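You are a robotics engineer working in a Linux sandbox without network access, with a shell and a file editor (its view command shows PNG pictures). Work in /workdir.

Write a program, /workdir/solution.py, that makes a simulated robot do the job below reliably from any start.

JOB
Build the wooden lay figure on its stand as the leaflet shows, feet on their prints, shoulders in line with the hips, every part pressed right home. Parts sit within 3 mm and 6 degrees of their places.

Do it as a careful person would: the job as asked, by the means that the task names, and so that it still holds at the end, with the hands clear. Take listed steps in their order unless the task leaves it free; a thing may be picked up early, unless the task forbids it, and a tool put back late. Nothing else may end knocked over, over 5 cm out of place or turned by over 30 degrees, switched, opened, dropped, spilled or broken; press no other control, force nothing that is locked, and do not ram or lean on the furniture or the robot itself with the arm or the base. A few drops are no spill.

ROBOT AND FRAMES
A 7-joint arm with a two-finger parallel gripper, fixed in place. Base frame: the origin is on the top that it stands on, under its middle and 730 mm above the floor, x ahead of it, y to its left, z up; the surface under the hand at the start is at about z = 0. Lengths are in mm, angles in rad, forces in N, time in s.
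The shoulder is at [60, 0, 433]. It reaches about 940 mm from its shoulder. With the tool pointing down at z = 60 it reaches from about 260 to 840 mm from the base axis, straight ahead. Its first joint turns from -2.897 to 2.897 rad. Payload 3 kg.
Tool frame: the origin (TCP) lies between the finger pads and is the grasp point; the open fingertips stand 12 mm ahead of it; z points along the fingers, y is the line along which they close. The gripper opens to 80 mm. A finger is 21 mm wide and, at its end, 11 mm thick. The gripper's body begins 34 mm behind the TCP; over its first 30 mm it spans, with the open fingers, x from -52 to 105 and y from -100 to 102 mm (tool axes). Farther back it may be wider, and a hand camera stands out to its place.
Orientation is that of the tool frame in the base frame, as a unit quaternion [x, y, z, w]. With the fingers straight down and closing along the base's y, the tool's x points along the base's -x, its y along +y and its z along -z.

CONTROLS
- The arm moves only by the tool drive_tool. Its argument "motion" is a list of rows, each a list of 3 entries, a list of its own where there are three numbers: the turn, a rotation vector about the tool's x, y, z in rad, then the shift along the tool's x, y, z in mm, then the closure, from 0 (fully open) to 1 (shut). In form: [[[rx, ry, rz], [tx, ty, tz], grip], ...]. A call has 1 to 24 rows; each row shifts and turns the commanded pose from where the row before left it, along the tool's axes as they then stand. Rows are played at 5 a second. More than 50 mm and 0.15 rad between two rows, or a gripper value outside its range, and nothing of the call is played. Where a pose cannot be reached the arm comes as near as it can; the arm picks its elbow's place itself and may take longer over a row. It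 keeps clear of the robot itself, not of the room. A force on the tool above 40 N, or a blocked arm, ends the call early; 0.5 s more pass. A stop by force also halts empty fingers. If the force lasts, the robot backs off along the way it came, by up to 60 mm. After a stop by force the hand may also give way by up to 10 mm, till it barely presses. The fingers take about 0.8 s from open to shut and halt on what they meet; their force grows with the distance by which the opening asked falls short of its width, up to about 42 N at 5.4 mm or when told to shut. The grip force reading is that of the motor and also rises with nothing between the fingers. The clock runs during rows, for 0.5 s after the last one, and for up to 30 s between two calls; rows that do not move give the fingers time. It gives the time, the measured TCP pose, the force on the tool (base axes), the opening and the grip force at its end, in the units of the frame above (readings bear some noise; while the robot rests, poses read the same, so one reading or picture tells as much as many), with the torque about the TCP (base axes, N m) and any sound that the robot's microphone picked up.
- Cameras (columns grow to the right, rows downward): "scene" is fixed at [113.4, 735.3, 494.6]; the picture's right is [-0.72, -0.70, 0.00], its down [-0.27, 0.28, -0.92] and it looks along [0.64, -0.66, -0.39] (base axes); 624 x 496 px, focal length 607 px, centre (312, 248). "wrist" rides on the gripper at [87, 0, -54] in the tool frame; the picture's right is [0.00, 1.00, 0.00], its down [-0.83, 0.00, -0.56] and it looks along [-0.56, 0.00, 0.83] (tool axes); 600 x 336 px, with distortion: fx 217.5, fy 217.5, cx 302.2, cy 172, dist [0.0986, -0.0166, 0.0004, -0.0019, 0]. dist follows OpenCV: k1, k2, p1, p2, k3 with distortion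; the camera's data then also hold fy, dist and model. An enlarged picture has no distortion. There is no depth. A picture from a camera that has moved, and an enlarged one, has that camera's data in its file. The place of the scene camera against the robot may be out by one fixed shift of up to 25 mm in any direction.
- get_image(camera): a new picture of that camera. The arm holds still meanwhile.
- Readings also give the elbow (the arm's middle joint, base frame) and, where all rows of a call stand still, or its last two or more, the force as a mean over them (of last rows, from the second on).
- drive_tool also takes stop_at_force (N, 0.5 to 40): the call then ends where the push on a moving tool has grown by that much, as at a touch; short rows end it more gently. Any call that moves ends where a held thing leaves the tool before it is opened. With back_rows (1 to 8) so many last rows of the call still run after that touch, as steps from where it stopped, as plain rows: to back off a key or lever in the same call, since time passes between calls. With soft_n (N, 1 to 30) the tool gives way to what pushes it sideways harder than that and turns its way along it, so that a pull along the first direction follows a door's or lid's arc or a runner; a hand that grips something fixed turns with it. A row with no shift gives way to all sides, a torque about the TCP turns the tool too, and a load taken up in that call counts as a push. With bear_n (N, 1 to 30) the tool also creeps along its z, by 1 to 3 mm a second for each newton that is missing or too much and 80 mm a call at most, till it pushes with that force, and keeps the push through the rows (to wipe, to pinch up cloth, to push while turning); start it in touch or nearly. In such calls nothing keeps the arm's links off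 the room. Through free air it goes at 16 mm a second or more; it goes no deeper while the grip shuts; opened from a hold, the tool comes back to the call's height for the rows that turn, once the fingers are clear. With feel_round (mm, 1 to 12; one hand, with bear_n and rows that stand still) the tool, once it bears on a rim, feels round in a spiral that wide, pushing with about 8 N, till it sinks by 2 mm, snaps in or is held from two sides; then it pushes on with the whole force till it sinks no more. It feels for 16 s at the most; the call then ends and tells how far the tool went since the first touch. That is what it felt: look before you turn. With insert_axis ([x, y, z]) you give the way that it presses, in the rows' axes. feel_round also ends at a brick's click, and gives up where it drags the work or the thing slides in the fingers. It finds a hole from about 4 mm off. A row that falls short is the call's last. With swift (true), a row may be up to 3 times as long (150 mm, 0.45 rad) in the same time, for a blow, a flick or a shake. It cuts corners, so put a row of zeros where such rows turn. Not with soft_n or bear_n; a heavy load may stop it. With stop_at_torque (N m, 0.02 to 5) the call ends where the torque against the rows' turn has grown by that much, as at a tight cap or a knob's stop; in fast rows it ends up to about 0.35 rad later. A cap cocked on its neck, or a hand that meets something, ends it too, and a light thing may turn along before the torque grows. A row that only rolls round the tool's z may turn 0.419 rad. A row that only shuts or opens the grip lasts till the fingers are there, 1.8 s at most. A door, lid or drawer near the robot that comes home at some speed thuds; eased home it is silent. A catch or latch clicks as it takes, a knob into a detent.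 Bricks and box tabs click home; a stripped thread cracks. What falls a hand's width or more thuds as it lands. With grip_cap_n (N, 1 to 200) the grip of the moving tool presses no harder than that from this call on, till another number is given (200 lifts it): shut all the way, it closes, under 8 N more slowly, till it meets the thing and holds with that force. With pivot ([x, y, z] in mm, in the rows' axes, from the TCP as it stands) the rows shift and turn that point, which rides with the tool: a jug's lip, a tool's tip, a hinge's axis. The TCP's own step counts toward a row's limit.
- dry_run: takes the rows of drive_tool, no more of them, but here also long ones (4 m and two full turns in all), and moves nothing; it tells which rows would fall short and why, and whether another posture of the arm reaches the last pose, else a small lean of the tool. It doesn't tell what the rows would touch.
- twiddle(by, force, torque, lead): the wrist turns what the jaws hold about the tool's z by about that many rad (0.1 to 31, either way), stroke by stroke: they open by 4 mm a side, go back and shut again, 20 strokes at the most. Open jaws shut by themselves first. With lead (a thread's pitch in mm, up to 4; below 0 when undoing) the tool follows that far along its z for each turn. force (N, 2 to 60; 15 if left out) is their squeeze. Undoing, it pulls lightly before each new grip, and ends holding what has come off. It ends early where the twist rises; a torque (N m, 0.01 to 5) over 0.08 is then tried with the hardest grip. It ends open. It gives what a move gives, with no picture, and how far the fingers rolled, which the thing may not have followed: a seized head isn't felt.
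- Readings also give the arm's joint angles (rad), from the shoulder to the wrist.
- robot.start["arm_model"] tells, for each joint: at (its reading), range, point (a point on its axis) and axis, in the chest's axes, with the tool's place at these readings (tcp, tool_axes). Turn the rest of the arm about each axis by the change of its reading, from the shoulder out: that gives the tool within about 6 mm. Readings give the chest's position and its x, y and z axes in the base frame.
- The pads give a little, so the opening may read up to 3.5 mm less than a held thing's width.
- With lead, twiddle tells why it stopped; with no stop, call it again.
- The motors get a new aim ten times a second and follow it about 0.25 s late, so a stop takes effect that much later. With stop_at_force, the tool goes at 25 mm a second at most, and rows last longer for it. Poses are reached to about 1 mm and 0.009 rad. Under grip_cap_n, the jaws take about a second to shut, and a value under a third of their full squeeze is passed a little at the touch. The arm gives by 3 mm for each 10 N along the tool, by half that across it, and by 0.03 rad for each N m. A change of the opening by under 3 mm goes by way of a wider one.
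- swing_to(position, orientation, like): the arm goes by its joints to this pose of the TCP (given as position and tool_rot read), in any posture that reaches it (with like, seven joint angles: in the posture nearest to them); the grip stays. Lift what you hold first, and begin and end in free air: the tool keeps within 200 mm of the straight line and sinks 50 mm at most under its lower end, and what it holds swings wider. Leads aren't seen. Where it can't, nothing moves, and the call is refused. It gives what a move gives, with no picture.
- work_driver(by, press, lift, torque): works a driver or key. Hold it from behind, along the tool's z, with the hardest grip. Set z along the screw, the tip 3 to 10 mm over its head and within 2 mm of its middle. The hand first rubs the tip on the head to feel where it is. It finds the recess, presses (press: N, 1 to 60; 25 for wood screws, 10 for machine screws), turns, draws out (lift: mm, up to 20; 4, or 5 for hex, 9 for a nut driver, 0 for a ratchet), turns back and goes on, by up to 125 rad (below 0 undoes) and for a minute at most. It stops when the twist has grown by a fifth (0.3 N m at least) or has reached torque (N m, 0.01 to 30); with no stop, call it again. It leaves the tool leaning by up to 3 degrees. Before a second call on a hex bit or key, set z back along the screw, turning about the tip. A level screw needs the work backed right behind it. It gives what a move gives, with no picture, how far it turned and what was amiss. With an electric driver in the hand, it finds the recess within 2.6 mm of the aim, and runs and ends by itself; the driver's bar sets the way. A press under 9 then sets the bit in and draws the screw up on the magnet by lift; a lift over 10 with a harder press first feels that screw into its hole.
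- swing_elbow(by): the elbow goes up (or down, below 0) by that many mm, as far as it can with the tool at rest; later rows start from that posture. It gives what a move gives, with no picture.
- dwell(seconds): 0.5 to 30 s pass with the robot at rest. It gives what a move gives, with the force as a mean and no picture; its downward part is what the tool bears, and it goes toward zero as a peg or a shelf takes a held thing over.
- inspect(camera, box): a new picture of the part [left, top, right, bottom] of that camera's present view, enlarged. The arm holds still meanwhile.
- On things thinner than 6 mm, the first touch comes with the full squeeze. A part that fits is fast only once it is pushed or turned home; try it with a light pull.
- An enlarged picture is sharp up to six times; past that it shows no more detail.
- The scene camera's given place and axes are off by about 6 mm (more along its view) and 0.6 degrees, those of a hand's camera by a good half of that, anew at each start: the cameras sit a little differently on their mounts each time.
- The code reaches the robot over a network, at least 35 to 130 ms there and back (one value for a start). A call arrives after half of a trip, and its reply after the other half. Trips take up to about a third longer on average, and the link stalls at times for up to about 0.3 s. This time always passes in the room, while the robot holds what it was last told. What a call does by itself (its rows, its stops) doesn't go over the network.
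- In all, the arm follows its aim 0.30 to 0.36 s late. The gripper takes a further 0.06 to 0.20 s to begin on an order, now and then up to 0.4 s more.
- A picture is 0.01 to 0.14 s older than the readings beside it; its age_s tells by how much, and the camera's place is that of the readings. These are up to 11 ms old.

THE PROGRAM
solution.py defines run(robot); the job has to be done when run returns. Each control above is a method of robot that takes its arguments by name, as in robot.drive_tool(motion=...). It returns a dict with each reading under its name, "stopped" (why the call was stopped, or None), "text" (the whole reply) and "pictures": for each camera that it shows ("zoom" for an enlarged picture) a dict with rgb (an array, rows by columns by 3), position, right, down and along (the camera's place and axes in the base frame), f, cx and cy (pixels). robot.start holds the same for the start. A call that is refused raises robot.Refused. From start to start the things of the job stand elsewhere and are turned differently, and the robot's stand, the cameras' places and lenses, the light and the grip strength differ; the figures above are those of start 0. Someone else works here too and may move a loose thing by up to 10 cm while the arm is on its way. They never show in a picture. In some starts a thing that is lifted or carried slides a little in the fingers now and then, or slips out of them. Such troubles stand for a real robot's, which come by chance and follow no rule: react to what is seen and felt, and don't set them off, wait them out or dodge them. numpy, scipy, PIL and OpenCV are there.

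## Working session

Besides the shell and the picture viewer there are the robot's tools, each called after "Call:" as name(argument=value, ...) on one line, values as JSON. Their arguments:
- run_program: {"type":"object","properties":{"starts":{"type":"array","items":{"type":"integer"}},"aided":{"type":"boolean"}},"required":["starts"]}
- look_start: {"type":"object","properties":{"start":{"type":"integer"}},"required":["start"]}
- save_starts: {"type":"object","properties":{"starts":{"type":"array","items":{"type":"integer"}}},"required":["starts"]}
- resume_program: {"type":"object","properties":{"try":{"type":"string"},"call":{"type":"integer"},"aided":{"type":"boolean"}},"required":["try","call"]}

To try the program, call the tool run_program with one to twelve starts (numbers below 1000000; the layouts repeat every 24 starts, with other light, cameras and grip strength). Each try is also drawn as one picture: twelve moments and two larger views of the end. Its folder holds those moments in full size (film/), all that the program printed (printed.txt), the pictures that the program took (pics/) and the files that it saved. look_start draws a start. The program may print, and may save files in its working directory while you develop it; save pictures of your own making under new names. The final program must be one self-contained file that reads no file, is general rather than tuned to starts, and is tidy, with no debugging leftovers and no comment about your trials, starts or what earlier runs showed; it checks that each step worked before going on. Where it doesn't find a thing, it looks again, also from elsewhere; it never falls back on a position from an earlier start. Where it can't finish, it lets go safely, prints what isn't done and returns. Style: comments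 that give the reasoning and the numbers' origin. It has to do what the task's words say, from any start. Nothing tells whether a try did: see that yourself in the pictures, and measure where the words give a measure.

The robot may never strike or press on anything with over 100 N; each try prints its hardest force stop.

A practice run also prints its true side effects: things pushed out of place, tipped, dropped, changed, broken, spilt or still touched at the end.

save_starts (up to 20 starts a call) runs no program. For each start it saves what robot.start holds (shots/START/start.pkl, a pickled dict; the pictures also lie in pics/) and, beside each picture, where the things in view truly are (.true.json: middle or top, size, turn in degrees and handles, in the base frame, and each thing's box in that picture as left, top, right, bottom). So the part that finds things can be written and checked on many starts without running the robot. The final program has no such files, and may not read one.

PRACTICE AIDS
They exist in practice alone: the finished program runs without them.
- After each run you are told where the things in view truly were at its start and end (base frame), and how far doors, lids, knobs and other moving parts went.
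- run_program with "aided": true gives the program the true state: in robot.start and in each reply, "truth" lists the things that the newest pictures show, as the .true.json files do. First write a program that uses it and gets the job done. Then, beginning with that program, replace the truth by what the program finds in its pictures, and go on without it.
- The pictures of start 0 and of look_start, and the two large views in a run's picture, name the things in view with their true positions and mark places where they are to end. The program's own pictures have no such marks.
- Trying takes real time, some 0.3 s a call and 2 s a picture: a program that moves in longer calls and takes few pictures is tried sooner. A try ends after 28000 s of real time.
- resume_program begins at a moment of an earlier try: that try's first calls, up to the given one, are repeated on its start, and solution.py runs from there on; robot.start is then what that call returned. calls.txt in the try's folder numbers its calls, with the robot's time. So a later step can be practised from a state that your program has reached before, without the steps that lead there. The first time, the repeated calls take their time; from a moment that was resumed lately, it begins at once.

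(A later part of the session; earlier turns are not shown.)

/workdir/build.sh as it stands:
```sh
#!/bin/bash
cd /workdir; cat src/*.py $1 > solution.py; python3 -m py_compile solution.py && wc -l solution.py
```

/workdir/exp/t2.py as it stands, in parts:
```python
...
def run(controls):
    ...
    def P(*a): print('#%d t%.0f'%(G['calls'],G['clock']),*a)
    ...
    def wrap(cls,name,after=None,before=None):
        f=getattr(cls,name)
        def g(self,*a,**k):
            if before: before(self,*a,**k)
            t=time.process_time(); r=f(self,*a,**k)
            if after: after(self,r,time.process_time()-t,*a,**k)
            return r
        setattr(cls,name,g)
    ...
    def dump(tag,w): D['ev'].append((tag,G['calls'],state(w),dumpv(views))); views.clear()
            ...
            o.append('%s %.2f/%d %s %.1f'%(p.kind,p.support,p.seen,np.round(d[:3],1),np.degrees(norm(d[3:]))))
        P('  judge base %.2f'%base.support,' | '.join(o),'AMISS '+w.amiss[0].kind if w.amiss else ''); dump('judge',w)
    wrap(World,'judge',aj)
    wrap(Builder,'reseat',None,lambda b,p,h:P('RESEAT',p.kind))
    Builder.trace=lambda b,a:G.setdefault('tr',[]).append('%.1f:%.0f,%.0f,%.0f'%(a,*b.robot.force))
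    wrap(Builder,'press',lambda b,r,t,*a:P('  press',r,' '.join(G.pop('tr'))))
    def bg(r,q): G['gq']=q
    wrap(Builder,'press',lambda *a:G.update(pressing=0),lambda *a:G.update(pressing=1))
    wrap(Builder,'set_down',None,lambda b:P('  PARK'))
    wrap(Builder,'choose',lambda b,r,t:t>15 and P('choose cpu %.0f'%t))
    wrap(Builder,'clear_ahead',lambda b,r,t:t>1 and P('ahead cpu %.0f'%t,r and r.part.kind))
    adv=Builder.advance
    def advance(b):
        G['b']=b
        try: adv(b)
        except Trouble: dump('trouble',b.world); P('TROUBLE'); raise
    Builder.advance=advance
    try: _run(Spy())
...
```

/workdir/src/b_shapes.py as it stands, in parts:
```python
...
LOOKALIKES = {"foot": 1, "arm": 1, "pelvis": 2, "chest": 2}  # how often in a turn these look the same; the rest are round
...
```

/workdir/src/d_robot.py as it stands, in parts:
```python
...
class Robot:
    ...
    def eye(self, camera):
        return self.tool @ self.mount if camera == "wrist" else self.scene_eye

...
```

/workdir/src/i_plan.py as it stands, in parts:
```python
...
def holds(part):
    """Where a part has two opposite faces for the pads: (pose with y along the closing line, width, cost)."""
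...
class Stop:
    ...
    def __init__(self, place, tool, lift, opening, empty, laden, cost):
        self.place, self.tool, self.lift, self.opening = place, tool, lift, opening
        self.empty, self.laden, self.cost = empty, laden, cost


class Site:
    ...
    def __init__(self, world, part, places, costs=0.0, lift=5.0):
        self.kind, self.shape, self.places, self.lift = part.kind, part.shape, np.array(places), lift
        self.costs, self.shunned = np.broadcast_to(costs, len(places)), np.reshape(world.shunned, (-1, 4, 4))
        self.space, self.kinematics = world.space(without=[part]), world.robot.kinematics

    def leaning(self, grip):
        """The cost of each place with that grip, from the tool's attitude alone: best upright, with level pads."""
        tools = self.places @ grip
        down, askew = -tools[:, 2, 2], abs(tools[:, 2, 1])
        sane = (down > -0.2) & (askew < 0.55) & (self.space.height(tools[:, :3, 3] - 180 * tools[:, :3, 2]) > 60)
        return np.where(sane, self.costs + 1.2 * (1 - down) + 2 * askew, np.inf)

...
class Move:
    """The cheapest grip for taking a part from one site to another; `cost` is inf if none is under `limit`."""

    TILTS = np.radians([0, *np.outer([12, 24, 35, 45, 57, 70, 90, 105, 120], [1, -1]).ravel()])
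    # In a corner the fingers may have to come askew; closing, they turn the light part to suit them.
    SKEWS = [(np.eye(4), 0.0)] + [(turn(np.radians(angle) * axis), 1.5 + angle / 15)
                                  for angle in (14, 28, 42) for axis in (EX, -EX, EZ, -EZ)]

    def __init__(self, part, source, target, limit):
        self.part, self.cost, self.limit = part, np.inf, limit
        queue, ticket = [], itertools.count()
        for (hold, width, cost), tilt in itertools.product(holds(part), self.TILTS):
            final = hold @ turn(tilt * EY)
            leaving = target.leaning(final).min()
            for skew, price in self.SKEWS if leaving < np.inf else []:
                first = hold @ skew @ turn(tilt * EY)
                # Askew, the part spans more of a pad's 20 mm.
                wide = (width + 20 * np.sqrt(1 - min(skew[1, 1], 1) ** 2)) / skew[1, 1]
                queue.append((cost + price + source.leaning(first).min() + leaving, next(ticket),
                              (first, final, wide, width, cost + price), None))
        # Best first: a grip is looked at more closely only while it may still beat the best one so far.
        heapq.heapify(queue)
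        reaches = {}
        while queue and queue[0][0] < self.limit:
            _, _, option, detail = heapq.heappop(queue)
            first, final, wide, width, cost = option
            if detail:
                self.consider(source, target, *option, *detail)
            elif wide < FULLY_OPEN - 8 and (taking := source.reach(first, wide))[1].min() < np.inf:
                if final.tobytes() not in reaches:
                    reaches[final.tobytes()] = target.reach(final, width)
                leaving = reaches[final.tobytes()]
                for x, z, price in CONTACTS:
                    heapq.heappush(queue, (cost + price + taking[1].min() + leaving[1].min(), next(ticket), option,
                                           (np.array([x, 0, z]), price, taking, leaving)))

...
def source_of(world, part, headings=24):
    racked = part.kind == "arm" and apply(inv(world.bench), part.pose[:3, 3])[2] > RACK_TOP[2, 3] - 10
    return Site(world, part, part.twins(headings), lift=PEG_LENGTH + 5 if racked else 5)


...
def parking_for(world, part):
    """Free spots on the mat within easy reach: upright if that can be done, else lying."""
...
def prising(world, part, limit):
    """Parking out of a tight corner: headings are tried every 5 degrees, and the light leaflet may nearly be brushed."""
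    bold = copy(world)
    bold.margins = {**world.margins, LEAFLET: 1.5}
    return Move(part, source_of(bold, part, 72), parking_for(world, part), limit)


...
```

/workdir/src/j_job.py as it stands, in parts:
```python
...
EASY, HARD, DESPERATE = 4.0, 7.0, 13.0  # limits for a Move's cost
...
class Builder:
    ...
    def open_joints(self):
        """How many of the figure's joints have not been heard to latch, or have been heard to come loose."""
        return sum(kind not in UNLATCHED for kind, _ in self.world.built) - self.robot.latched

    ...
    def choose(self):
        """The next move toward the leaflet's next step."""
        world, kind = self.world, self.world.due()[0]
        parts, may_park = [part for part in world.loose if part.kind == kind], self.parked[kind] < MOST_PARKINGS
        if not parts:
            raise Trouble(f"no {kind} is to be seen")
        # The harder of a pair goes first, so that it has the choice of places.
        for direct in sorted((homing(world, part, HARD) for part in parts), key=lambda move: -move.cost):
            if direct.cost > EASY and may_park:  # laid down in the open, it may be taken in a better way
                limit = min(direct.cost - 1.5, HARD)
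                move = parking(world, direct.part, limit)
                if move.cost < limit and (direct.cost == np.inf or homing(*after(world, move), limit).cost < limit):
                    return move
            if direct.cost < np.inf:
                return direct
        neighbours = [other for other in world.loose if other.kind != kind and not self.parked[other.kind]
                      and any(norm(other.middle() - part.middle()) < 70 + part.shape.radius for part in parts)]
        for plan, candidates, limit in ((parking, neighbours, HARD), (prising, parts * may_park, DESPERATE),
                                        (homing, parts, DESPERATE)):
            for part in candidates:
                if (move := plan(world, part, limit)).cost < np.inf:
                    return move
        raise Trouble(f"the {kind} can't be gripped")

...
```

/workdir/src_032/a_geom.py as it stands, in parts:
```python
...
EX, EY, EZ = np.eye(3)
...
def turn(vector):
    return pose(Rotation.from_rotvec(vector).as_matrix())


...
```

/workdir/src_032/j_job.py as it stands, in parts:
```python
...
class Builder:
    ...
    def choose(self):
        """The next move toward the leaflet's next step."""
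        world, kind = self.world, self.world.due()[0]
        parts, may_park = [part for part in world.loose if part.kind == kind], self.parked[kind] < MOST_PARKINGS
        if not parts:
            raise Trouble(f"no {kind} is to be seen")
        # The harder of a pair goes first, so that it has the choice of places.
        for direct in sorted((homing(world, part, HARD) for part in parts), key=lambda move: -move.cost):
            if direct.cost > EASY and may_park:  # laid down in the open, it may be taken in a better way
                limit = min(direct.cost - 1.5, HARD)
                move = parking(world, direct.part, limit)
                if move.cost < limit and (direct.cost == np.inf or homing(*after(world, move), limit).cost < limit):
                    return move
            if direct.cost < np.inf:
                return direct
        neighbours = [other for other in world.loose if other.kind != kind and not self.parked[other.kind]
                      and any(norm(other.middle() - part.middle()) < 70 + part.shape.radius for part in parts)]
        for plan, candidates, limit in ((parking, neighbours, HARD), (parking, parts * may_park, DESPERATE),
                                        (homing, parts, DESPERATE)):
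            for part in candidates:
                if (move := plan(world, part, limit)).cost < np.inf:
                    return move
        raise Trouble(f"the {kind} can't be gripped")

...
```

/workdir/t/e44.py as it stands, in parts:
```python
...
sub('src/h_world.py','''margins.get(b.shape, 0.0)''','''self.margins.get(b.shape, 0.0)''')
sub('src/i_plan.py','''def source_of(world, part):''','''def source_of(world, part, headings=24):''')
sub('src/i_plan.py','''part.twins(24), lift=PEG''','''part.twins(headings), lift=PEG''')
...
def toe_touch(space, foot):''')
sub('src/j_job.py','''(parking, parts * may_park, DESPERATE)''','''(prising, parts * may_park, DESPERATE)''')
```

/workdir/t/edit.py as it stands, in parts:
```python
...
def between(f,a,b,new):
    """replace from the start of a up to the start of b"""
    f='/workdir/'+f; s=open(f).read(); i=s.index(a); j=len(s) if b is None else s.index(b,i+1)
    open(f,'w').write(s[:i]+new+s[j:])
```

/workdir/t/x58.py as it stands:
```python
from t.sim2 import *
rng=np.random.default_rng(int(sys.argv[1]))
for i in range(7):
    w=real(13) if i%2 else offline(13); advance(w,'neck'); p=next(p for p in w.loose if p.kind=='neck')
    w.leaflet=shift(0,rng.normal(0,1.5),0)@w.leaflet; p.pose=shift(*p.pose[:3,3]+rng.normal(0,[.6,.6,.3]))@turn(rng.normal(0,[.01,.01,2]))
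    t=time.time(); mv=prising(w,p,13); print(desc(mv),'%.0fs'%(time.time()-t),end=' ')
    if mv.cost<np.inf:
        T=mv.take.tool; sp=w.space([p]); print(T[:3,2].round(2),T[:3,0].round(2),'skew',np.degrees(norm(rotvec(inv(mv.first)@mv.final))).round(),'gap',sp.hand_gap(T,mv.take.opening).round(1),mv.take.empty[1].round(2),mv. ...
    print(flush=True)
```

```bash
cd /workdir && cat > t/e45.py <<'EOF'
from t.edit import *
F='src/i_plan.py'
between(F,'''    TILTS = np.radians([0,''','''                first = hold @ skew @ turn(tilt * EY)''','''    def __init__(self, part, source, target, limit, tilts=(12, 24, 35, 45, 57, 70, 90, 105, 120), skews=(14, 28, 42)):
        """The hand is tried at these tilts about the closing line, in degrees either way. In a corner the fingers may
        also have to come askew; closing, they turn the light part to suit them."""
        self.part, self.cost, self.limit = part, np.inf, limit
        axes = (EX, -EX, EZ, -EZ) if part.kind in LOOKALIKES else (EX, -EX)
        skews = [(np.eye(4), 0.0)] + [(turn(np.radians(a) * axis), 1.5 + a / 15) for a in skews for axis in axes]
        queue, ticket = [], itertools.count()
        for (hold, width, cost), tilt in itertools.product(holds(part), np.radians([0, *np.kron(tilts, [1, -1])])):
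            final = hold @ turn(tilt * EY)
            leaving = target.leaning(final).min()
            for skew, price in skews if leaving < np.inf else []:
''')
sub(F,'''headings are tried every 5 degrees, and the light leaflet may nearly be brushed."""''','''the search takes finer steps, and the light leaflet may nearly be brushed."""''')
sub(F,'''source_of(bold, part, 72), parking_for(world, part), limit)''','''source_of(bold, part, 72), parking_for(world, part), limit, range(4, 100, 4), range(5, 45, 5))''')
sub('src/j_job.py','''(prising, parts * may_park, DESPERATE),
                                        (homing, parts, DESPERATE)):''','''(parking, parts * may_park, DESPERATE),
                                        (homing, parts, DESPERATE), (prising, parts, DESPERATE)):''')
EOF
./py t/e45.py; ./build.sh exp/t2.py; ./py t/x58.py 1 > /tmp/a.txt & ./py t/x58.py 2; wait; cat /tmp/a.txt
```

```text
2273 solution.py
7.0 w5 c0,11 t27>23 68s [ 0.05  0.45 -0.89] [-0.28  0.86  0.42] skew 10.0 gap 2.6 [-0.51  0.18  0.3   2.9   1.3   0.43 -0.21] [318. -33. 130.]
7.6 w5 c3,11 t25>23 72s [ 0.04  0.43 -0.9 ] [-0.32  0.86  0.4 ] skew 10.0 gap -0.5 [-0.61  0.2   0.4   2.9   1.29  0.38 -0.24] [316. -34. 125.]
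7.3 w5 c-3,10 t29>27 71s [ 0.02  0.5  -0.87] [-0.33  0.82  0.47] skew 10.0 gap -1.3 [-0.71  0.25  0.45  2.89  1.22  0.43 -0.24] [311. -29. 119.]
6.9 w5 c3,11 t26>23 70s [ 0.05  0.45 -0.89] [-0.31  0.86  0.41] skew 10.0 gap -0.4 [-0.47  0.2   0.27  2.89  1.34  0.42 -0.27] [316. -34. 125.]
6.1 w5 c-6,11 t32>31 60s [-0.15  0.52 -0.84] [-0.23  0.81  0.54] skew 0.0 gap 2.7 [-1.18  0.24  0.69  2.95  0.57  0.47  0.26] [271. -51. 125.]
7.6 w5 c6,11 t25>23 64s [ 0.06  0.43 -0.9 ] [-0.28  0.87  0.4 ] skew 10.0 gap 0.3 [-0.45  0.17  0.25  2.9   1.33  0.42 -0.21] [321. -35. 132.]
6.1 w5 c-6,11 t32>31 58s [-0.16  0.51 -0.84] [-0.26  0.8   0.54] skew 0.0 gap 2.9 [-0.61  0.11  0.29  2.99  0.85  0.57  0.11] [265. -28. 138.]
6.2 w13 c0,11 t26>23 58s [ 0.05  0.44 -0.9 ] [-0.31  0.86  0.41] skew 10.0 gap -2.6 [-0.67  0.12  0.28  2.91  1.04  0.48 -0.14] [312. -79. 142.]
NONE 73s 
6.4 w13 c-3,10 t29>27 64s [ 0.04  0.49 -0.87] [-0.29  0.84  0.46] skew 10.0 gap -1.6 [-0.74  0.12  0.31  2.9   0.99  0.53 -0.1 ] [312. -77. 145.]
8.1 w5 c6,11 t24>23 74s [ 0.03  0.42 -0.91] [-0.32  0.87  0.39] skew 10.0 gap -0.1 [-0.57  0.22  0.38  2.89  1.3   0.36 -0.24] [317. -35. 122.]
6.9 w5 c-3,10 t28>27 72s [ 0.04  0.48 -0.88] [-0.27  0.85  0.45] skew 10.0 gap 3.4 [-0.54  0.22  0.32  2.89  1.31  0.44 -0.22] [312. -28. 121.]
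7.4 w5 c-3,10 t29>27 63s [ 0.03  0.49 -0.87] [-0.33  0.83  0.45] skew 10.0 gap -1.2 [-0.59  0.22  0.35  2.89  1.26  0.45 -0.25] [311. -29. 122.]
6.1 w5 c-6,11 t32>31 57s [-0.16  0.51 -0.85] [-0.26  0.8   0.53] skew 0.0 gap 2.7 [-0.7   0.12  0.38  2.99  0.84  0.55  0.11] [265. -28. 135.]
```

```bash
cd /workdir && cat > t/e46.py <<'EOF'
from t.edit import *
sub('src/j_job.py','''(homing, parts, DESPERATE), (prising, parts, DESPERATE)):''','''(homing, parts, DESPERATE), (prising, parts * may_park, DESPERATE)):''')
sub('exp/t2.py','''    wrap(Builder,'set_down',''','''    wrap(Builder,'latch_feet',lambda b,r,t:P('  toes done open',b.open_joints()),lambda b:P('TOES open',b.open_joints()))
    wrap(Builder,'set_down',''')
sub('exp/t2.py','''        except Trouble: dump('trouble',b.world); P('TROUBLE'); raise''','''        except Trouble: dump('trouble',b.world); P('TROUBLE'); raise
        except Exception: print(traceback.format_exc()); raise''')
EOF
./py t/e46.py; ./build.sh exp/t2.py; python3 -m pyflakes solution.py 2>&1 | head
```

```text
2275 solution.py
python3.13: No module named pyflakes
```

Call:
run_program(starts=[13,6,10,18,20,21,22,23], aided=true)

```text
start 13: the program ran to its end; ended at 934 s after 560 calls; force stops 0; side effects: none; picture: runs/040_start13/film.png
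truly, at the start (base frame, mm): wooden pelvis middle [428.0, 247.0, 27.0], turned 19.0 degrees; wooden arm middle [252.0, 15.0, 73.0], turned -180.0 degrees; wooden arm middle [328.0, 15.0, 73.0], turned 0.0 degrees; wooden foot middle [739.0, 86.0, 23.0], turned -87.0 degrees; wooden shin middle [759.0, 265.0, 41.0], turned 49.0 degrees; wooden thigh middle [607.0, 95.0, 45.0], turned 104.0 degrees; wooden foot middle [577.0, -25.0, 23.0], turned -21.0 degrees; wooden shin middle [364.0, 215.0, 41.0], turned 159.0 degrees; wooden thigh middle [500.0, -13.0, 45.0], turned 50.0 degrees; waist ball middle [426.0, -20.0, 22.0], turned -40.0 degrees; wooden chest middle [242.0, 269.0, 35.0], turned -153.0 degrees; neck piece middle [265.0, -27.0, 21.0], turned -4.0 degrees; egg-shaped head middle [804.0, 244.0, 17.0], turned 67.0 degrees; figure stand middle [480.0, 100.0, 23.0], turned 180.0 degrees; lay figure work mat middle [480.0, 110.0, 59.0], turned -180.0 degrees; lay figure leaflet middle [428.0, -184.0, 133.0], turned -178.0 degrees
truly, at the end (base frame, mm): wooden pelvis middle [480.0, 100.0, 187.0], turned 0.0 degrees; wooden arm middle [442.0, 101.0, 213.0], turned 179.0 degrees; wooden arm middle [518.0, 100.0, 213.0], turned -1.0 degrees; wooden foot middle [465.0, 110.0, 43.0], turned -180.0 degrees; wooden shin middle [466.0, 100.0, 81.0], turned -128.0 degrees; wooden thigh middle [495.0, 100.0, 141.0], turned 90.0 degrees; wooden foot middle [495.0, 110.0, 43.0], turned 180.0 degrees; wooden shin middle [495.0, 100.0, 81.0], turned -27.0 degrees; wooden thigh middle [465.0, 100.0, 141.0], turned -83.0 degrees; waist ball middle [480.0, 100.0, 210.0], turned 169.0 degrees; wooden chest middle [480.0, 100.0, 240.0], turned 179.0 degrees; neck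 piece middle [480.0, 100.0, 271.0], turned 0.0 degrees; egg-shaped head middle [480.0, 100.0, 291.0], turned -133.0 degrees; lay figure leaflet middle [428.0, -184.0, 133.0], turned -178.0 degrees

start 6: the program ran to its end; ended at 1042 s after 626 calls; force stops 0; side effects: none; picture: runs/040_start6/film.png
truly, at the start (base frame, mm): wooden pelvis middle [541.0, 353.0, 27.0], turned -60.0 degrees; wooden arm middle [252.0, 115.0, 73.0], turned -180.0 degrees; wooden arm middle [328.0, 115.0, 73.0], turned 0.0 degrees; wooden foot middle [773.0, 81.0, 23.0], turned -54.0 degrees; wooden shin middle [815.0, 333.0, 33.0], turned 118.0 degrees; wooden thigh middle [765.0, 256.0, 45.0], turned -13.0 degrees; wooden foot middle [304.0, 220.0, 23.0], turned -97.0 degrees; wooden shin middle [528.0, 90.0, 41.0], turned -100.0 degrees; wooden thigh middle [744.0, 182.0, 45.0], turned -110.0 degrees; waist ball middle [386.0, 232.0, 22.0], turned -105.0 degrees; wooden chest middle [609.0, 400.0, 27.0], turned -2.0 degrees; neck piece middle [244.0, 54.0, 21.0], turned -152.0 degrees; egg-shaped head middle [461.0, 65.0, 25.0], turned 100.0 degrees; figure stand middle [480.0, 200.0, 23.0], turned 180.0 degrees; lay figure work mat middle [480.0, 210.0, 59.0], turned -180.0 degrees
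truly, at the end (base frame, mm): wooden pelvis middle [479.0, 200.0, 187.0], turned -180.0 degrees; wooden arm middle [441.0, 199.0, 213.0], turned 180.0 degrees; wooden arm middle [517.0, 199.0, 213.0], turned 0.0 degrees; wooden foot middle [494.0, 209.0, 43.0], turned -179.0 degrees; wooden shin middle [465.0, 200.0, 81.0], turned -68.0 degrees; wooden thigh middle [494.0, 200.0, 141.0], turned 160.0 degrees; wooden foot middle [465.0, 209.0, 43.0], turned -179.0 degrees; wooden shin middle [494.0, 200.0, 81.0], turned -161.0 degrees; wooden thigh middle [465.0, 200.0, 141.0], turned 74.0 degrees; waist ball middle [479.0, 200.0, 210.0], turned -6.0 degrees; wooden chest middle [479.0, 200.0, 240.0], turned 0.0 degrees; neck piece middle [479.0, 200.0, 271.0], turned -61.0 degrees; egg-shaped head middle [479.0, 200.0, 291.0], turned 2.0 degrees; lay figure leaflet middle [541.0, -93.0, 133.0], turned -174.0 degrees

start 10: the program ran to its end; ended at 1108 s after 654 calls; force stops 0; side effects: none; picture: runs/040_start10/film.png
truly, at the start (base frame, mm): wooden pelvis middle [535.0, 201.0, 27.0], turned -140.0 degrees; wooden arm middle [352.0, 15.0, 73.0], turned -180.0 degrees; wooden arm middle [494.0, -24.0, 14.0], turned -180.0 degrees; wooden foot middle [664.0, 228.0, 23.0], turned -64.0 degrees; wooden shin middle [872.0, 84.0, 41.0], turned 147.0 degrees; wooden thigh middle [834.0, -30.0, 45.0], turned 97.0 degrees; wooden foot middle [383.0, 249.0, 23.0], turned 130.0 degrees; wooden shin middle [762.0, 307.0, 33.0], turned 118.0 degrees; wooden thigh middle [861.0, 229.0, 45.0], turned -137.0 degrees; waist ball middle [237.0, 191.0, 14.0], turned 174.0 degrees; wooden chest middle [464.0, 229.0, 35.0], turned -90.0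 degrees; neck piece middle [285.0, 222.0, 21.0], turned -58.0 degrees; egg-shaped head middle [858.0, 183.0, 25.0], turned -165.0 degrees; figure stand middle [580.0, 100.0, 23.0], turned -180.0 degrees; lay figure work mat middle [580.0, 110.0, 59.0], turned -180.0 degrees
truly, at the end (base frame, mm): wooden pelvis middle [580.0, 100.0, 187.0], turned 180.0 degrees; wooden arm middle [618.0, 101.0, 213.0], turned 0.0 degrees; wooden arm middle [542.0, 101.0, 213.0], turned -180.0 degrees; wooden foot middle [594.0, 110.0, 43.0], turned -180.0 degrees; wooden shin middle [565.0, 101.0, 81.0], turned -7.0 degrees; wooden thigh middle [594.0, 101.0, 141.0], turned -46.0 degrees; wooden foot middle [565.0, 110.0, 43.0], turned 179.0 degrees; wooden shin middle [594.0, 100.0, 81.0], turned -70.0 degrees; wooden thigh middle [565.0, 101.0, 141.0], turned 46.0 degrees; waist ball middle [580.0, 100.0, 210.0], turned 149.0 degrees; wooden chest middle [580.0, 101.0, 240.0], turned -180.0 degrees; neck piece middle [580.0, 101.0, 271.0], turned 54.0 degrees; egg-shaped head middle [580.0, 100.0, 291.0], turned 162.0 degrees; lay figure leaflet middle [571.0, -194.0, 133.0], turned -177.0 degrees; figure stand middle [580.0, 100.0, 23.0], turned 180.0 degrees; lay figure work mat middle [580.0, 110.0, 59.0], turned -180.0 degrees

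start 18: the program ran to its end; ended at 876 s after 537 calls; force stops 0; side effects: none; picture: runs/040_start18/film.png
truly, at the start (base frame, mm): wooden pelvis middle [340.0, 83.0, 27.0], turned -12.0 degrees; wooden arm middle [402.0, -35.0, 73.0], turned -180.0 degrees; wooden arm middle [478.0, -35.0, 73.0], turned 0.0 degrees; wooden foot middle [825.0, 181.0, 23.0], turned 50.0 degrees; wooden shin middle [734.0, -56.0, 41.0], turned -155.0 degrees; wooden thigh middle [590.0, -61.0, 45.0], turned -39.0 degrees; wooden foot middle [651.0, 135.0, 23.0], turned -91.0 degrees; wooden shin middle [698.0, 241.0, 33.0], turned -29.0 degrees; wooden thigh middle [647.0, -39.0, 45.0], turned 28.0 degrees; waist ball middle [350.0, -99.0, 22.0], turned -58.0 degrees; wooden chest middle [531.0, 207.0, 35.0], turned 67.0 degrees; neck piece middle [343.0, 131.0, 21.0], turned 163.0 degrees; egg-shaped head middle [898.0, 132.0, 25.0], turned 146.0 degrees; lay figure leaflet middle [612.0, -237.0, 133.0], turned -179.0 degrees
truly, at the end (base frame, mm): wooden pelvis middle [630.0, 50.0, 187.0], turned 0.0 degrees; wooden arm middle [592.0, 49.0, 213.0], turned -180.0 degrees; wooden arm middle [668.0, 50.0, 213.0], turned 0.0 degrees; wooden foot middle [644.0, 59.0, 43.0], turned -179.0 degrees; wooden shin middle [616.0, 50.0, 81.0], turned -133.0 degrees; wooden thigh middle [645.0, 50.0, 141.0], turned -152.0 degrees; wooden foot middle [615.0, 59.0, 43.0], turned -178.0 degrees; wooden shin middle [645.0, 50.0, 81.0], turned 40.0 degrees; wooden thigh middle [616.0, 50.0, 141.0], turned -69.0 degrees; waist ball middle [630.0, 50.0, 210.0], turned -68.0 degrees; wooden chest middle [630.0, 50.0, 240.0], turned 0.0 degrees; neck piece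 middle [630.0, 50.0, 271.0], turned -6.0 degrees; egg-shaped head middle [630.0, 50.0, 291.0], turned -115.0 degrees

start 20: the program ran to its end; ended at 1538 s after 869 calls; force stops 0; side effects: none; picture: runs/040_start20/film.png
truly, at the start (base frame, mm): wooden pelvis middle [610.0, 270.0, 27.0], turned 47.0 degrees; wooden arm middle [352.0, 65.0, 73.0], turned -180.0 degrees; wooden arm middle [428.0, 65.0, 73.0], turned 0.0 degrees; wooden foot middle [869.0, 249.0, 23.0], turned 61.0 degrees; wooden shin middle [589.0, 340.0, 33.0], turned 0.0 degrees; wooden thigh middle [779.0, 112.0, 45.0], turned 147.0 degrees; wooden foot middle [755.0, 281.0, 23.0], turned -86.0 degrees; wooden shin middle [802.0, 218.0, 41.0], turned 55.0 degrees; wooden thigh middle [796.0, 322.0, 45.0], turned 144.0 degrees; waist ball middle [343.0, 133.0, 22.0], turned 58.0 degrees; wooden chest middle [685.0, 91.0, 35.0], turned -64.0 degrees; neck piece middle [281.0, 308.0, 21.0], turned 93.0 degrees; egg-shaped head middle [479.0, 105.0, 25.0], turned -48.0 degrees; figure stand middle [580.0, 150.0, 23.0], turned 180.0 degrees; lay figure work mat middle [580.0, 160.0, 59.0], turned -180.0 degrees
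truly, at the end (base frame, mm): wooden pelvis middle [579.0, 149.0, 187.0], turned 0.0 degrees; wooden arm middle [541.0, 147.0, 213.0], turned -178.0 degrees; wooden arm middle [617.0, 151.0, 213.0], turned 2.0 degrees; wooden foot middle [564.0, 159.0, 43.0], turned -180.0 degrees; wooden shin middle [565.0, 149.0, 81.0], turned -25.0 degrees; wooden thigh middle [594.0, 149.0, 141.0], turned -13.0 degrees; wooden foot middle [593.0, 159.0, 43.0], turned -180.0 degrees; wooden shin middle [594.0, 149.0, 81.0], turned 104.0 degrees; wooden thigh middle [564.0, 149.0, 141.0], turned -44.0 degrees; waist ball middle [579.0, 149.0, 210.0], turned -129.0 degrees; wooden chest middle [579.0, 149.0, 240.0], turned 2.0 degrees; neck piece middle [579.0, 149.0, 271.0], turned 51.0 degrees; egg-shaped head middle [579.0, 149.0, 291.0], turned 59.0 degrees

start 21: the program ran to its end; ended at 897 s after 573 calls; force stops 0; side effects: none; picture: runs/040_start21/film.png
truly, at the start (base frame, mm): wooden pelvis middle [531.0, -432.0, 27.0], turned 140.0 degrees; wooden arm middle [260.0, -238.0, 73.0], turned 135.0 degrees; wooden arm middle [313.0, -292.0, 73.0], turned -45.0 degrees; wooden foot middle [520.0, -246.0, 23.0], turned 59.0 degrees; wooden shin middle [603.0, -362.0, 41.0], turned -154.0 degrees; wooden thigh middle [605.0, -305.0, 45.0], turned 146.0 degrees; wooden foot middle [584.0, -603.0, 23.0], turned 171.0 degrees; wooden shin middle [355.0, -414.0, 41.0], turned 66.0 degrees; wooden thigh middle [317.0, -362.0, 45.0], turned -65.0 degrees; waist ball middle [407.0, -266.0, 22.0], turned -49.0 degrees; wooden chest middle [658.0, -441.0, 35.0], turned 104.0 degrees; neck piece middle [328.0, -254.0, 21.0], turned -79.0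 degrees; egg-shaped head middle [591.0, -249.0, 25.0], turned -126.0 degrees; figure stand middle [481.0, -339.0, 23.0], turned 135.0 degrees; lay figure work mat middle [488.0, -332.0, 59.0], turned 135.0 degrees; lay figure leaflet middle [214.0, -509.0, 133.0], turned 141.0 degrees
truly, at the end (base frame, mm): wooden pelvis middle [481.0, -340.0, 187.0], turned 135.0 degrees; wooden arm middle [454.0, -313.0, 213.0], turned 136.0 degrees; wooden arm middle [509.0, -366.0, 213.0], turned -44.0 degrees; wooden foot middle [478.0, -323.0, 43.0], turned 135.0 degrees; wooden shin middle [471.0, -329.0, 81.0], turned -76.0 degrees; wooden thigh middle [492.0, -350.0, 141.0], turned 98.0 degrees; wooden foot middle [498.0, -343.0, 43.0], turned 135.0 degrees; wooden shin middle [492.0, -350.0, 81.0], turned 35.0 degrees; wooden thigh middle [471.0, -329.0, 141.0], turned 115.0 degrees; waist ball middle [481.0, -340.0, 210.0], turned -6.0 degrees; wooden chest middle [481.0, -340.0, 240.0], turned 136.0 degrees; neck piece middle [481.0, -340.0, 271.0], turned -162.0 degrees; egg-shaped head middle [481.0, -340.0, 291.0], turned -150.0 degrees

start 22: the program ran to its end; ended at 942 s after 581 calls; force stops 0; side effects: none; picture: runs/040_start22/film.png
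truly, at the start (base frame, mm): wooden pelvis middle [776.0, 185.0, 27.0], turned -93.0 degrees; wooden arm middle [352.0, 15.0, 73.0], turned -180.0 degrees; wooden arm middle [428.0, 15.0, 73.0], turned 0.0 degrees; wooden foot middle [605.0, 233.0, 23.0], turned 110.0 degrees; wooden shin middle [672.0, 44.0, 41.0], turned 51.0 degrees; wooden thigh middle [737.0, 112.0, 45.0], turned 58.0 degrees; wooden foot middle [515.0, 299.0, 15.0], turned -4.0 degrees; wooden shin middle [879.0, 59.0, 41.0], turned 139.0 degrees; wooden thigh middle [629.0, -21.0, 45.0], turned 70.0 degrees; waist ball middle [461.0, 194.0, 22.0], turned 120.0 degrees; wooden chest middle [678.0, 257.0, 35.0], turned -114.0 degrees; neck piece middle [394.0, 81.0, 21.0], turned -5.0 degrees; egg-shaped head middle [812.0, 77.0, 25.0], turned -176.0 degrees; figure stand middle [580.0, 100.0, 23.0], turned 180.0 degrees; lay figure work mat middle [580.0, 110.0, 59.0], turned -180.0 degrees
truly, at the end (base frame, mm): wooden pelvis middle [581.0, 99.0, 187.0], turned 1.0 degrees; wooden arm middle [543.0, 99.0, 213.0], turned -180.0 degrees; wooden arm middle [619.0, 99.0, 213.0], turned 0.0 degrees; wooden foot middle [566.0, 109.0, 43.0], turned -180.0 degrees; wooden shin middle [595.0, 99.0, 81.0], turned -39.0 degrees; wooden thigh middle [595.0, 99.0, 141.0], turned -172.0 degrees; wooden foot middle [595.0, 109.0, 43.0], turned -179.0 degrees; wooden shin middle [566.0, 99.0, 81.0], turned -37.0 degrees; wooden thigh middle [566.0, 99.0, 141.0], turned 127.0 degrees; waist ball middle [581.0, 99.0, 210.0], turned -28.0 degrees; wooden chest middle [581.0, 99.0, 240.0], turned -180.0 degrees; neck piece middle [581.0, 99.0, 271.0], turned -96.0 degrees; egg-shaped head middle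 [580.0, 99.0, 291.0], turned -66.0 degrees; lay figure leaflet middle [659.0, -181.0, 133.0], turned 179.0 degrees

start 23: the program ran to its end; ended at 867 s after 543 calls; force stops 0; side effects: none; picture: runs/040_start23/film.png
truly, at the start (base frame, mm): wooden pelvis middle [696.0, 146.0, 27.0], turned -114.0 degrees; wooden arm middle [302.0, 15.0, 73.0], turned -180.0 degrees; wooden arm middle [378.0, 15.0, 73.0], turned 0.0 degrees; wooden foot middle [762.0, 272.0, 23.0], turned 90.0 degrees; wooden shin middle [653.0, 223.0, 41.0], turned 62.0 degrees; wooden thigh middle [747.0, -9.0, 45.0], turned 161.0 degrees; wooden foot middle [812.0, 180.0, 23.0], turned -110.0 degrees; wooden shin middle [423.0, 249.0, 41.0], turned 90.0 degrees; wooden thigh middle [423.0, 107.0, 45.0], turned 73.0 degrees; waist ball middle [345.0, 303.0, 14.0], turned 61.0 degrees; wooden chest middle [172.0, 103.0, 27.0], turned -170.0 degrees; neck piece middle [403.0, 301.0, 13.0], turned -119.0 degrees; egg-shaped head middle [638.0, 183.0, 25.0], turned 11.0 degrees; figure stand middle [530.0, 100.0, 23.0], turned 180.0 degrees; lay figure work mat middle [530.0, 110.0, 59.0], turned -180.0 degrees
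truly, at the end (base frame, mm): wooden pelvis middle [530.0, 100.0, 187.0], turned -180.0 degrees; wooden arm middle [492.0, 101.0, 213.0], turned 179.0 degrees; wooden arm middle [568.0, 100.0, 213.0], turned -1.0 degrees; wooden foot middle [515.0, 110.0, 43.0], turned -179.0 degrees; wooden shin middle [545.0, 100.0, 81.0], turned 28.0 degrees; wooden thigh middle [516.0, 100.0, 141.0], turned -45.0 degrees; wooden foot middle [544.0, 110.0, 43.0], turned -176.0 degrees; wooden shin middle [516.0, 100.0, 81.0], turned -161.0 degrees; wooden thigh middle [545.0, 100.0, 141.0], turned 140.0 degrees; waist ball middle [530.0, 100.0, 210.0], turned -39.0 degrees; wooden chest middle [530.0, 100.0, 240.0], turned 179.0 degrees; neck piece middle [530.0, 100.0, 271.0], turned -52.0 degrees; egg-shaped head middle [530.0, 100.0, 291.0], turned -39.0 degrees
```

```bash
cd /workdir; for s in 13 6 10 18 20 21 22 23; do echo "== $s"; grep -E "TOES|toes|Setback|END|pop|RESEAT|POSTURE|REFUSED|AMISS|out of reach|Traceback|built|Not done|stopped.*F \[|PARK|cpu" runs/040_start$s/printed.txt | grep -v "heard: snap'" | cut -c1-190; done
```

```text
== 13
#190 t327 ahead cpu 12 None
Setback: the thigh isn't as it was seen.
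#462 t753 choose cpu 80
#534 t901     . drive_tool stopped in row 10: the force on the tool changed b F [0.7, 0.5, 0.2] w 22.9 []
The figure is built.
#560 t934 END built 13 setbacks 1 open 0 cpu 200
== 6
#220 t385 ahead cpu 11 None
Setback: the waist isn't as it was seen.
#603 t1013     . drive_tool stopped in row 11: the force on the tool changed b F [0.8, 1.3, -1.0] w 23.0 []
The figure is built.
#626 t1042 END built 13 setbacks 1 open 0 cpu 151
== 10
#180 t308 ahead cpu 16 head
#192 t343   PARK
#199 t362     . drive_tool stopped in row 7: the force on the tool changed by F [0.5, -0.4, 0.5] w 23.0 []
#201 t368 ahead cpu 13 None
#394 t682   PARK
#451 t792   PARK
#628 t1080     . drive_tool stopped in row 11: the force on the tool changed b F [-1.5, -0.5, -1.3] w 23.2 []
The figure is built.
#654 t1108 END built 13 setbacks 0 open 0 cpu 177
== 18
#7 t14   REFUSED [ 0.37  0.28 -0.14  1.43 -0.02  0.17 -1.05] [818.03 197.1  759.85]
#9 t16   REFUSED [ 0.37  0.28 -0.14  1.43 -0.02  0.17 -1.05] [818.03 197.1  759.85]
#11 t19   POSTURE [ 0.37  0.28 -0.14  1.43 -0.02  0.17 -1.05] [-0.37  0.01  0.41 -0.02 -0.35  0.03  0.24]
#200 t329 ahead cpu 14 head
#215 t367   PARK
#225 t394 ahead cpu 10 None
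#507 t832     . drive_tool stopped in row 13: the force on the tool changed b F [-0.5, 0.2, 0.3] w 23.2 []
The figure is built.
#537 t876 END built 13 setbacks 0 open 0 cpu 127
== 20
#51 t93 choose cpu 44
#89 t196 choose cpu 30
#104 t251   PARK
#112 t271     . drive_tool stopped in row 6: the force on the tool changed by F [-0.3, -0.9, -0.2] w 16.5 []
#126 t314     . drive_tool stopped in row 8: the held thing left the tool; th F [-0.6, -0.3, -0.3] w 0.0 []
Setback: a move was stopped (stopped in row 8: the held thing left the tool; the commanded pose is now the measured one).
#154 t357 choose cpu 36
#168 t414     . drive_tool stopped in row 7: the held thing left the tool; th F [-0.5, 0.0, 0.1] w 0.1 []
Setback: a carry was stopped (stopped in row 7: the held thing left the tool; the commanded pose is now the measured one).
#210 t488   PARK
#215 t501     . drive_tool stopped in row 5: the force on the tool changed by F [0.0, -0.1, -0.1] w 12.8 []
#262 t585   PARK
#314 t683   PARK
#320 t701     . drive_tool stopped in row 5: the force on the tool changed by F [0.4, -0.3, 0.3] w 3.6 []
#456 t916 ahead cpu 9 None
#676 t1242     . drive_tool stopped in row 19: the force on the tool changed b F [-0.2, 0.1, 1.4] w 16.0 []
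#748 t1353     . drive_tool stopped in row 7: the force on the tool changed by F [-0.7, 0.3, 0.4] w 13.6 []
#803 t1443     . drive_tool stopped in row 10: the force on the tool changed b F [0.3, 0.5, 0.5] w 23.0 []
#825 t1466   judge base 0.67 foot 0.59/212 [0.9 0.3 0.6] 0.6 | foot 0.55/203 [0.5 0.7 0.3] 1.2 | shin 0.65/337 [1.1 0.2 0.9] 0.4 | shin 0.69/274 [0.1 0.9 0.7] 0.5 | thigh 0.60/219 [-0.2  1. 
#836 t1484   judge base 0.69 foot 0.57/297 [1.1 0.1 0.8] 0.7 | foot 0.56/314 [0.6 0.7 0.5] 0.7 | shin 0.65/441 [ 1.2 -0.2  1.1] 0.5 | shin 0.64/424 [0.7 0.8 1. ] 0.2 | thigh 0.65/352 [0.3 0.
#836 t1484 RESEAT arm
The figure is built.
#869 t1537 END built 13 setbacks 2 open 0 cpu 320
== 21
#184 t306 ahead cpu 10 None
#198 t337     . drive_tool stopped in row 13: the held thing left the tool; t F [0.2, -0.2, 0.5] w 0.0 ['heard: thud']
Setback: a carry was stopped (stopped in row 13: the held thing left the tool; the commanded pose is now the measured one).
#395 t622     . drive_tool stopped in row 9: the force on the tool changed by F [0.5, 0.2, 1.6] w 31.2 []
#437 t682     . drive_tool stopped in row 18: the force on the tool changed b F [-0.9, 0.4, 1.0] w 15.8 []
#548 t865     . drive_tool stopped in row 11: the force on the tool changed b F [0.5, 0.3, 0.8] w 23.3 []
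The figure is built.
#573 t897 END built 13 setbacks 1 open 0 cpu 118
== 22
#193 t336 ahead cpu 13 None
#296 t498     . drive_tool stopped in row 15: the force on the tool changed b F [0.0, 0.5, 0.8] w 30.3 []
Setback: there is no clear way for the arm.
#553 t904     . drive_tool stopped in row 9: the force on the tool changed by F [0.1, -0.4, 0.3] w 23.2 []
The figure is built.
#581 t942 END built 13 setbacks 1 open 0 cpu 115
== 23
#78 t155     . drive_tool stopped in row 14: the force on the tool changed b F [-0.5, -0.5, 0.4] w 14.9 []
#118 t213     . drive_tool stopped in row 8: the force on the tool changed by F [-0.5, -1.4, 0.2] w 13.7 []
#198 t324 ahead cpu 12 None
#267 t434     . drive_tool stopped in row 7: the force on the tool changed by F [0.6, -0.7, 0.8] w 21.5 []
#490 t788     . drive_tool stopped in row 13: the force on the tool changed b F [-0.4, 0.3, 1.2] w 13.4 []
#494 t794     . drive_tool  F [0.1, -0.9, 1.8] w 29.1 ['heard: pop']
The figure is built.
#543 t867 END built 13 setbacks 0 open 0 cpu 116
```

```bash
cd /workdir && sed -n '4,75p' runs/040_start20/printed.txt | cut -c1-200; grep -E "^#(8[0-9][0-9]|6[5-9][0-9]|7[0-2][0-9]) " runs/040_start20/printed.txt | cut -c1-700
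```

```text
#51 t93 scene True [14.4 13.   2.4]
#51 t93 choose cpu 44
#51 t93 FETCH foot [755. 281.  23.] cost 1.3 w15 c0,8 t13>12 skew 0 to [594. 150.  29.]
#56 t142   refit 0.75 [ 0.4 -0.5  0.1]
#61 t153   lifted w 12.5
#63 t153   measure 0.73 slide [-0.1 -0.1  0.8] [-0.5 -0.4  0.6] w 12.5 
#63 t153   mount cost 0.1 tilt 12
#72 t171   measure 0.75 slide [ 0.3 -0.1  0.3] [-0.5 -0.4  0.5] w 12.5 
#75 t175   measure 0.73 slide [-0.3 -0.1  0.7] [-0.2 -0.8  0.4] w 12.5 fig 0.57/153 stand [-0.8  0.5 -0.3] y0.1
#82 t186     . drive_tool  F [-1.1, 0.0, 5.6] w 12.5 ['heard: snap']
#85 t190   press True 1.1:-0,-0,1 0.1:-1,0,6 0.0:-0,0,6 0.0:0,2,8
#89 t196   judge base 0.56 foot 0.73/169 [-0.  -0.3  0.2] 0.4 
#89 t196   HOME foot 1 open 0
#89 t196   TRUE foot[14.8  8.7 14.8] y-0.0 t0.0
#89 t196 choose cpu 30
#89 t196 FETCH shin [802. 218.  42.] cost 0.1 w18 c0,2 t12>12 skew 0 to [420. 275.   9.]
#94 t236   refit 0.79 [ 1.1  0.1 -0.4]
#102 t251   lifted w 16.5
#104 t251   measure 0.80 slide [-1.  -0.1 -0.1] [0.3 0.3 0.1] w 16.5 
#104 t251   PARK
#112 t271     . drive_tool stopped in row 6: the force on the tool changed by F [-0.3, -0.9, -0.2] w 16.5 []
#114 t277 FETCH foot [870. 249.  24.] cost 4.0 w15 c-3,10 t45>45 skew 0 to [565. 150.  28.]
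#119 t303   refit 0.78 [-0.5 -0.3  0.2]
#126 t314     . drive_tool stopped in row 8: the held thing left the tool; th F [-0.6, -0.3, -0.3] w 0.0 []
#126 t314 TROUBLE
Setback: a move was stopped (stopped in row 8: the held thing left the tool; the commanded pose is now the measured one).
#154 t357   judge base 0.55 foot 0.65/324 [ 0.1 -0.2  0.4] 0.4 
#154 t357 survey 11s 12 of 12 strays 0 chest[685  91] pelvis[610 269] thigh[796 321] thigh[779 112] shin[588 339] head[479 105] waist[344 133] neck[282 308] arm[429  65] arm[353  65] shin[422 275] foo
#154 t357 choose cpu 36
#154 t357 FETCH foot [875. 247.  23.] cost 5.7 w15 c-3,8 t36>35 skew 14 to [565. 149.  28.]
#159 t396   refit 0.64 [-0.3 -0.2  0.1]
#161 t400     . drive_tool  F [-0.4, 0.2, 3.1] w 12.5 []
#163 t406   lifted w 12.4
#165 t406   measure 0.70 slide [-0.  -0.2  1.3] [3.3 8.1 7.6] w 12.4 
#165 t406   mount cost 0.5 tilt 27
#168 t414     . drive_tool stopped in row 7: the held thing left the tool; th F [-0.5, 0.0, 0.1] w 0.1 []
#168 t414 TROUBLE
Setback: a carry was stopped (stopped in row 7: the held thing left the tool; the commanded pose is now the measured one).
#195 t452   judge base 0.54 foot 0.64/327 [ 0.1 -0.1  0.4] 0.6 
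#195 t452 survey 10s 12 of 12 strays 0 chest[685  91] pelvis[610 269] thigh[795 321] thigh[779 112] shin[589 339] head[480 104] waist[343 132] neck[281 307] shin[422 275] arm[429  64] arm[352  64] foo
#195 t452 FETCH foot [458. 311.  16.] cost 4.2 w15 c6,8 t7>15 skew 0 to [438. 196.  16.]
#200 t473   refit 0.70 [-0.2  1.1  0.2]
#208 t488   lifted w 12.8
#210 t488   measure 0.75 slide [-0.5 -0.2  1.5] [1.4 0.7 0.3] w 12.8 
#210 t488   PARK
#215 t501     . drive_tool stopped in row 5: the force on the tool changed by F [0.0, -0.1, -0.1] w 12.8 []
#246 t546   judge base 0.59 foot 0.69/331 [ 0.  -0.1  0.5] 0.6 
#252 t557 survey 16s 12 of 12 strays 0 chest[685  91] pelvis[610 269] thigh[795 322] thigh[779 112] shin[588 338] head[479 105] waist[343 132] shin[421 275] foot_[421 197] arm[429  65] arm[352  65] ne
#252 t557 FETCH foot [421. 197.  16.] cost 4.3 w15 c-6,7 t10>15 skew 0 to [360. 270.  16.]
#256 t575   refit 0.65 [ 1.1 -0.1  0.3]
#260 t585   lifted w 12.4
#262 t585   measure 0.71 slide [-2.2 -0.1 -1.6] [-1.1  7.9 -0.8] w 12.4 
#262 t585   PARK
#297 t645   judge base 0.59 foot 0.65/324 [ 0.2 -0.1  0.4] 0.5 
#303 t655 survey 16s 12 of 12 strays 0 chest[685  91] pelvis[610 269] thigh[779 112] shin[589 339] head[480 104] waist[343 132] shin[422 275] neck[281 307] foot_[422 196] arm[429  65] arm[353  65] thi
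#303 t655 FETCH foot [422. 196.  16.] cost 4.3 w15 c-6,7 t9>15 skew 0 to [360. 270.  16.]
#307 t672   refit 0.68 [-0.4  0.4  0.2]
#312 t683   lifted w 3.6
#314 t683   measure 0.70 slide [-15.1   0.4   3.4] [15.2 33.1 -2.1] w 3.6 
#314 t683   PARK
#320 t701     . drive_tool stopped in row 5: the force on the tool changed by F [0.4, -0.3, 0.3] w 3.6 []
#349 t747   judge base 0.55 foot 0.67/323 [ 0.  -0.1  0.4] 0.6 
#349 t747 survey 9s 12 of 12 strays 0 chest[685  91] pelvis[610 269] thigh[779 112] shin[589 339] head[479 104] waist[343 132] shin[422 275] neck[281 307] thigh[795 322] arm[429  65] arm[353  64] foot
#349 t747 FETCH foot [427. 198.  24.] cost 1.2 w15 c0,8 t1>0 skew 0 to [566. 149.  28.]
#353 t763   refit 0.79 [-0.5  1.4  0.1]
#358 t774   lifted w 13.4
#360 t774   measure 0.78 slide [ 0.5 -0.2 -0.6] [-0.5  0.1  0. ] w 13.4 
#360 t774   mount cost 0.1 tilt 1
#367 t786   measure 0.70 slide [-0.4 -0.2  0.1] [-0.6  0.2  0.1] w 13.4 
#370 t790   measure 0.66 slide [-0.9 -0.1  0.5] [-0.4  1.6 -0. ] w 13.4 fig 0.60/135 stand [ 0.9 -0.5 -0. ] y0.0
#376 t800     . drive_tool stopped in row 15: the force on the tool changed b F [1.3, 0.5, -0.3] w 13.4 ['heard: snap']
#378 t802   press True -0.1:1,0,-0 -0.1:-2,-2,6
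#655 t1211   refit 0.42 [-2.5  0.3  0.2]
#660 t1223   lifted w 16.0
#662 t1223   measure 0.72 slide [ 0.9 -0.2 -0.6] [ 1.3 -0.7 -0.5] w 16.0 
#662 t1223   mount cost 0.1 tilt 23
#667 t1229   measure 0.68 slide [ 1.6 -0.  -1.2] [ 1.4 -0.8 -1. ] w 16.0 
#670 t1232   measure 0.69 slide [ 1.1  0.  -1.4] [ 1.9 -0.2 -1.3] w 16.0 fig 0.65/112 stand [-1.4  0.3  1.6] y-0.5
#676 t1242     . drive_tool stopped in row 19: the force on the tool changed b F [-0.2, 0.1, 1.4] w 16.0 []
#679 t1246   press False 0.3:-0,0,1 0.3:-0,-1,1 0.2:-1,0,2 0.1:-0,-0,2
#681 t1246   measure 0.74 slide [ 2.7 -0.2 -1.6] [ 1.7  1.4 -1.7] w 16.0 
#685 t1250   judge base 0.65 arm 0.69/86 [0.6 0.3 0.1] 1.4 
#685 t1250   HOME arm 10 open 0
#685 t1250   TRUE arm[-37.7  -1.1 183.5] y-0.6 t2.0
#685 t1250 FETCH arm [429.  65.  72.] cost 1.1 w18 c-3,2 t13>12 skew 0 to [597. 150. 259.]
#690 t1260   refit 0.65 [-1.6  0.1  0.4]
#696 t1272   lifted w 16.3
#698 t1272   measure 0.69 slide [ 0.4  0.  -0.7] [ 0.5 -0.2  0.5] w 16.3 
#698 t1272   mount cost 0.3 tilt 12
#704 t1281   measure 0.61 slide [ 0.4  0.  -0.7] [ 0.2 -0.8  0.2] w 16.3 
#707 t1284   measure 0.53 slide [ 0.5  0.2 -1.4] [ 0.3 -0.   0. ] w 16.3 fig 0.65/96 stand [-0.5  0.3  1.5] y0.2
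#709 t1295   press False -0.2:-1,-0,0 -0.4:1,0,2
#711 t1295   measure 0.56 slide [ 0.  -0.1 -0.2] [-0.  -1.2 -0.3] w 16.3 
#715 t1305   judge base 0.63 arm 0.53/143 [-0.5 -0.2  0.1] 1.1 
#715 t1305   HOME arm 11 open 0
#715 t1305   TRUE arm[-38.6  -0.7 183.6] y0.8 t2.0 | arm[ 38.4   0.  183.6] y179.8 t2.0
#715 t1305 FETCH neck [281. 307.  21.] cost 0.8 w13 c0,5 t1>0 skew 0 to [580. 150. 258.]
#722 t1318   refit 0.74 [-0.8  0.9 -0.3]
#803 t1443     . drive_tool stopped in row 10: the force on the tool changed b F [0.3, 0.5, 0.5] w 23.0 []
#807 t1448     . drive_tool  F [0.7, -0.3, 6.3] w 23.0 ['heard: snap']
#808 t1449   press True 5.2:0,0,0 5.1:0,1,3 4.6:0,0,5 1.7:-1,1,5 0.4:1,-0,6
#812 t1453   judge base 0.58 head 0.79/206 [ 0.2 -0.2  0.4] 0.6 
#812 t1453   HOME head 13 open 0
#812 t1453   TRUE head[  0.    0.8 263. ] y-122.8 t1.0
#825 t1466   judge base 0.67 foot 0.59/212 [0.9 0.3 0.6] 0.6 | foot 0.55/203 [0.5 0.7 0.3] 1.2 | shin 0.65/337 [1.1 0.2 0.9] 0.4 | shin 0.69/274 [0.1 0.9 0.7] 0.5 | thigh 0.60/219 [-0.2  1.   0.3] 0.9 | thigh 0.68/278 [0.7 0.5 0.2] 0.6 | pelvis 0.67/283 [0.7 1.5 0.7] 3.1 | waist 0.71/193 [0.9 1.2 1.1] 0.6 | chest 0.75/289 [0.9 1.3 1.1] 0.9 | arm 0.72/424 [-0.6 -2.2  1.3] 2.1 | arm 0.71/412 [1.2 1.6 1.3] 1.9 | neck 0.70/251 [0.9 1.6 1.3] 0.7 | head 0.73/560 [1.4 1.5 1.2] 0.2 AMISS arm
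#836 t1484   judge base 0.69 foot 0.57/297 [1.1 0.1 0.8] 0.7 | foot 0.56/314 [0.6 0.7 0.5] 0.7 | shin 0.65/441 [ 1.2 -0.2  1.1] 0.5 | shin 0.64/424 [0.7 0.8 1. ] 0.2 | thigh 0.65/352 [0.3 0.8 0.7] 0.7 | thigh 0.71/335 [1.  0.3 0.5] 0.4 | pelvis 0.69/399 [0.9 1.1 0.9] 2.9 | waist 0.62/287 [0.9 1.1 1.2] 0.2 | chest 0.73/422 [1.  1.  1.3] 0.6 | arm 0.70/608 [-0.7 -1.7  1.5] 2.1 | arm 0.69/540 [1.3 1.4 1.6] 2.0 | neck 0.70/332 [0.9 1.  1.5] 0.7 | head 0.71/687 [1.4 1.2 1.4] 0.5 AMISS arm
#836 t1484 RESEAT arm
#843 t1501   refit 0.56 [-1.7 -0.   0.1]
#851 t1512   press False -0.2:-0,1,1 -0.3:0,-1,2
#855 t1516   judge base 0.57 arm 0.69/64 [ 0.5 -0.6  0.4] 2.0 
#855 t1516   HOME arm 13 open 0
#855 t1516   TRUE arm[-38.    0.1 185. ] y0.2 t2.0 | arm[ 38.1   1.6 185. ] y-179.8 t2.0
#867 t1531   judge base 0.63 foot 0.60/196 [-0.4 -0.4  0.3] 0.9 | foot 0.58/160 [-2.   0.1 -0.5] 2.6 | shin 0.67/315 [1.3 0.6 0.9] 0.6 | shin 0.70/248 [0.5 1.  0.7] 0.4 | thigh 0.70/228 [0.2 1.3 1.7] 0.4 | thigh 0.75/293 [0.7 0.4 0.4] 0.3 | pelvis 0.71/260 [0.4 0.8 0.8] 3.1 | waist 0.65/193 [-0.   0.1  0.9] 0.6 | chest 0.73/274 [0.3 0.5 1.1] 1.8 | arm 0.70/371 [0.5 0.8 1.3] 1.5 | neck 0.73/116 [-0.2  0.   1.7] 0.4 | head 0.55/345 [0.6 0.7 1.5] 1.2 | arm 0.70/312 [ 0.3 -0.8  1.2] 2.2 
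#869 t1537 END built 13 setbacks 2 open 0 cpu 320
```

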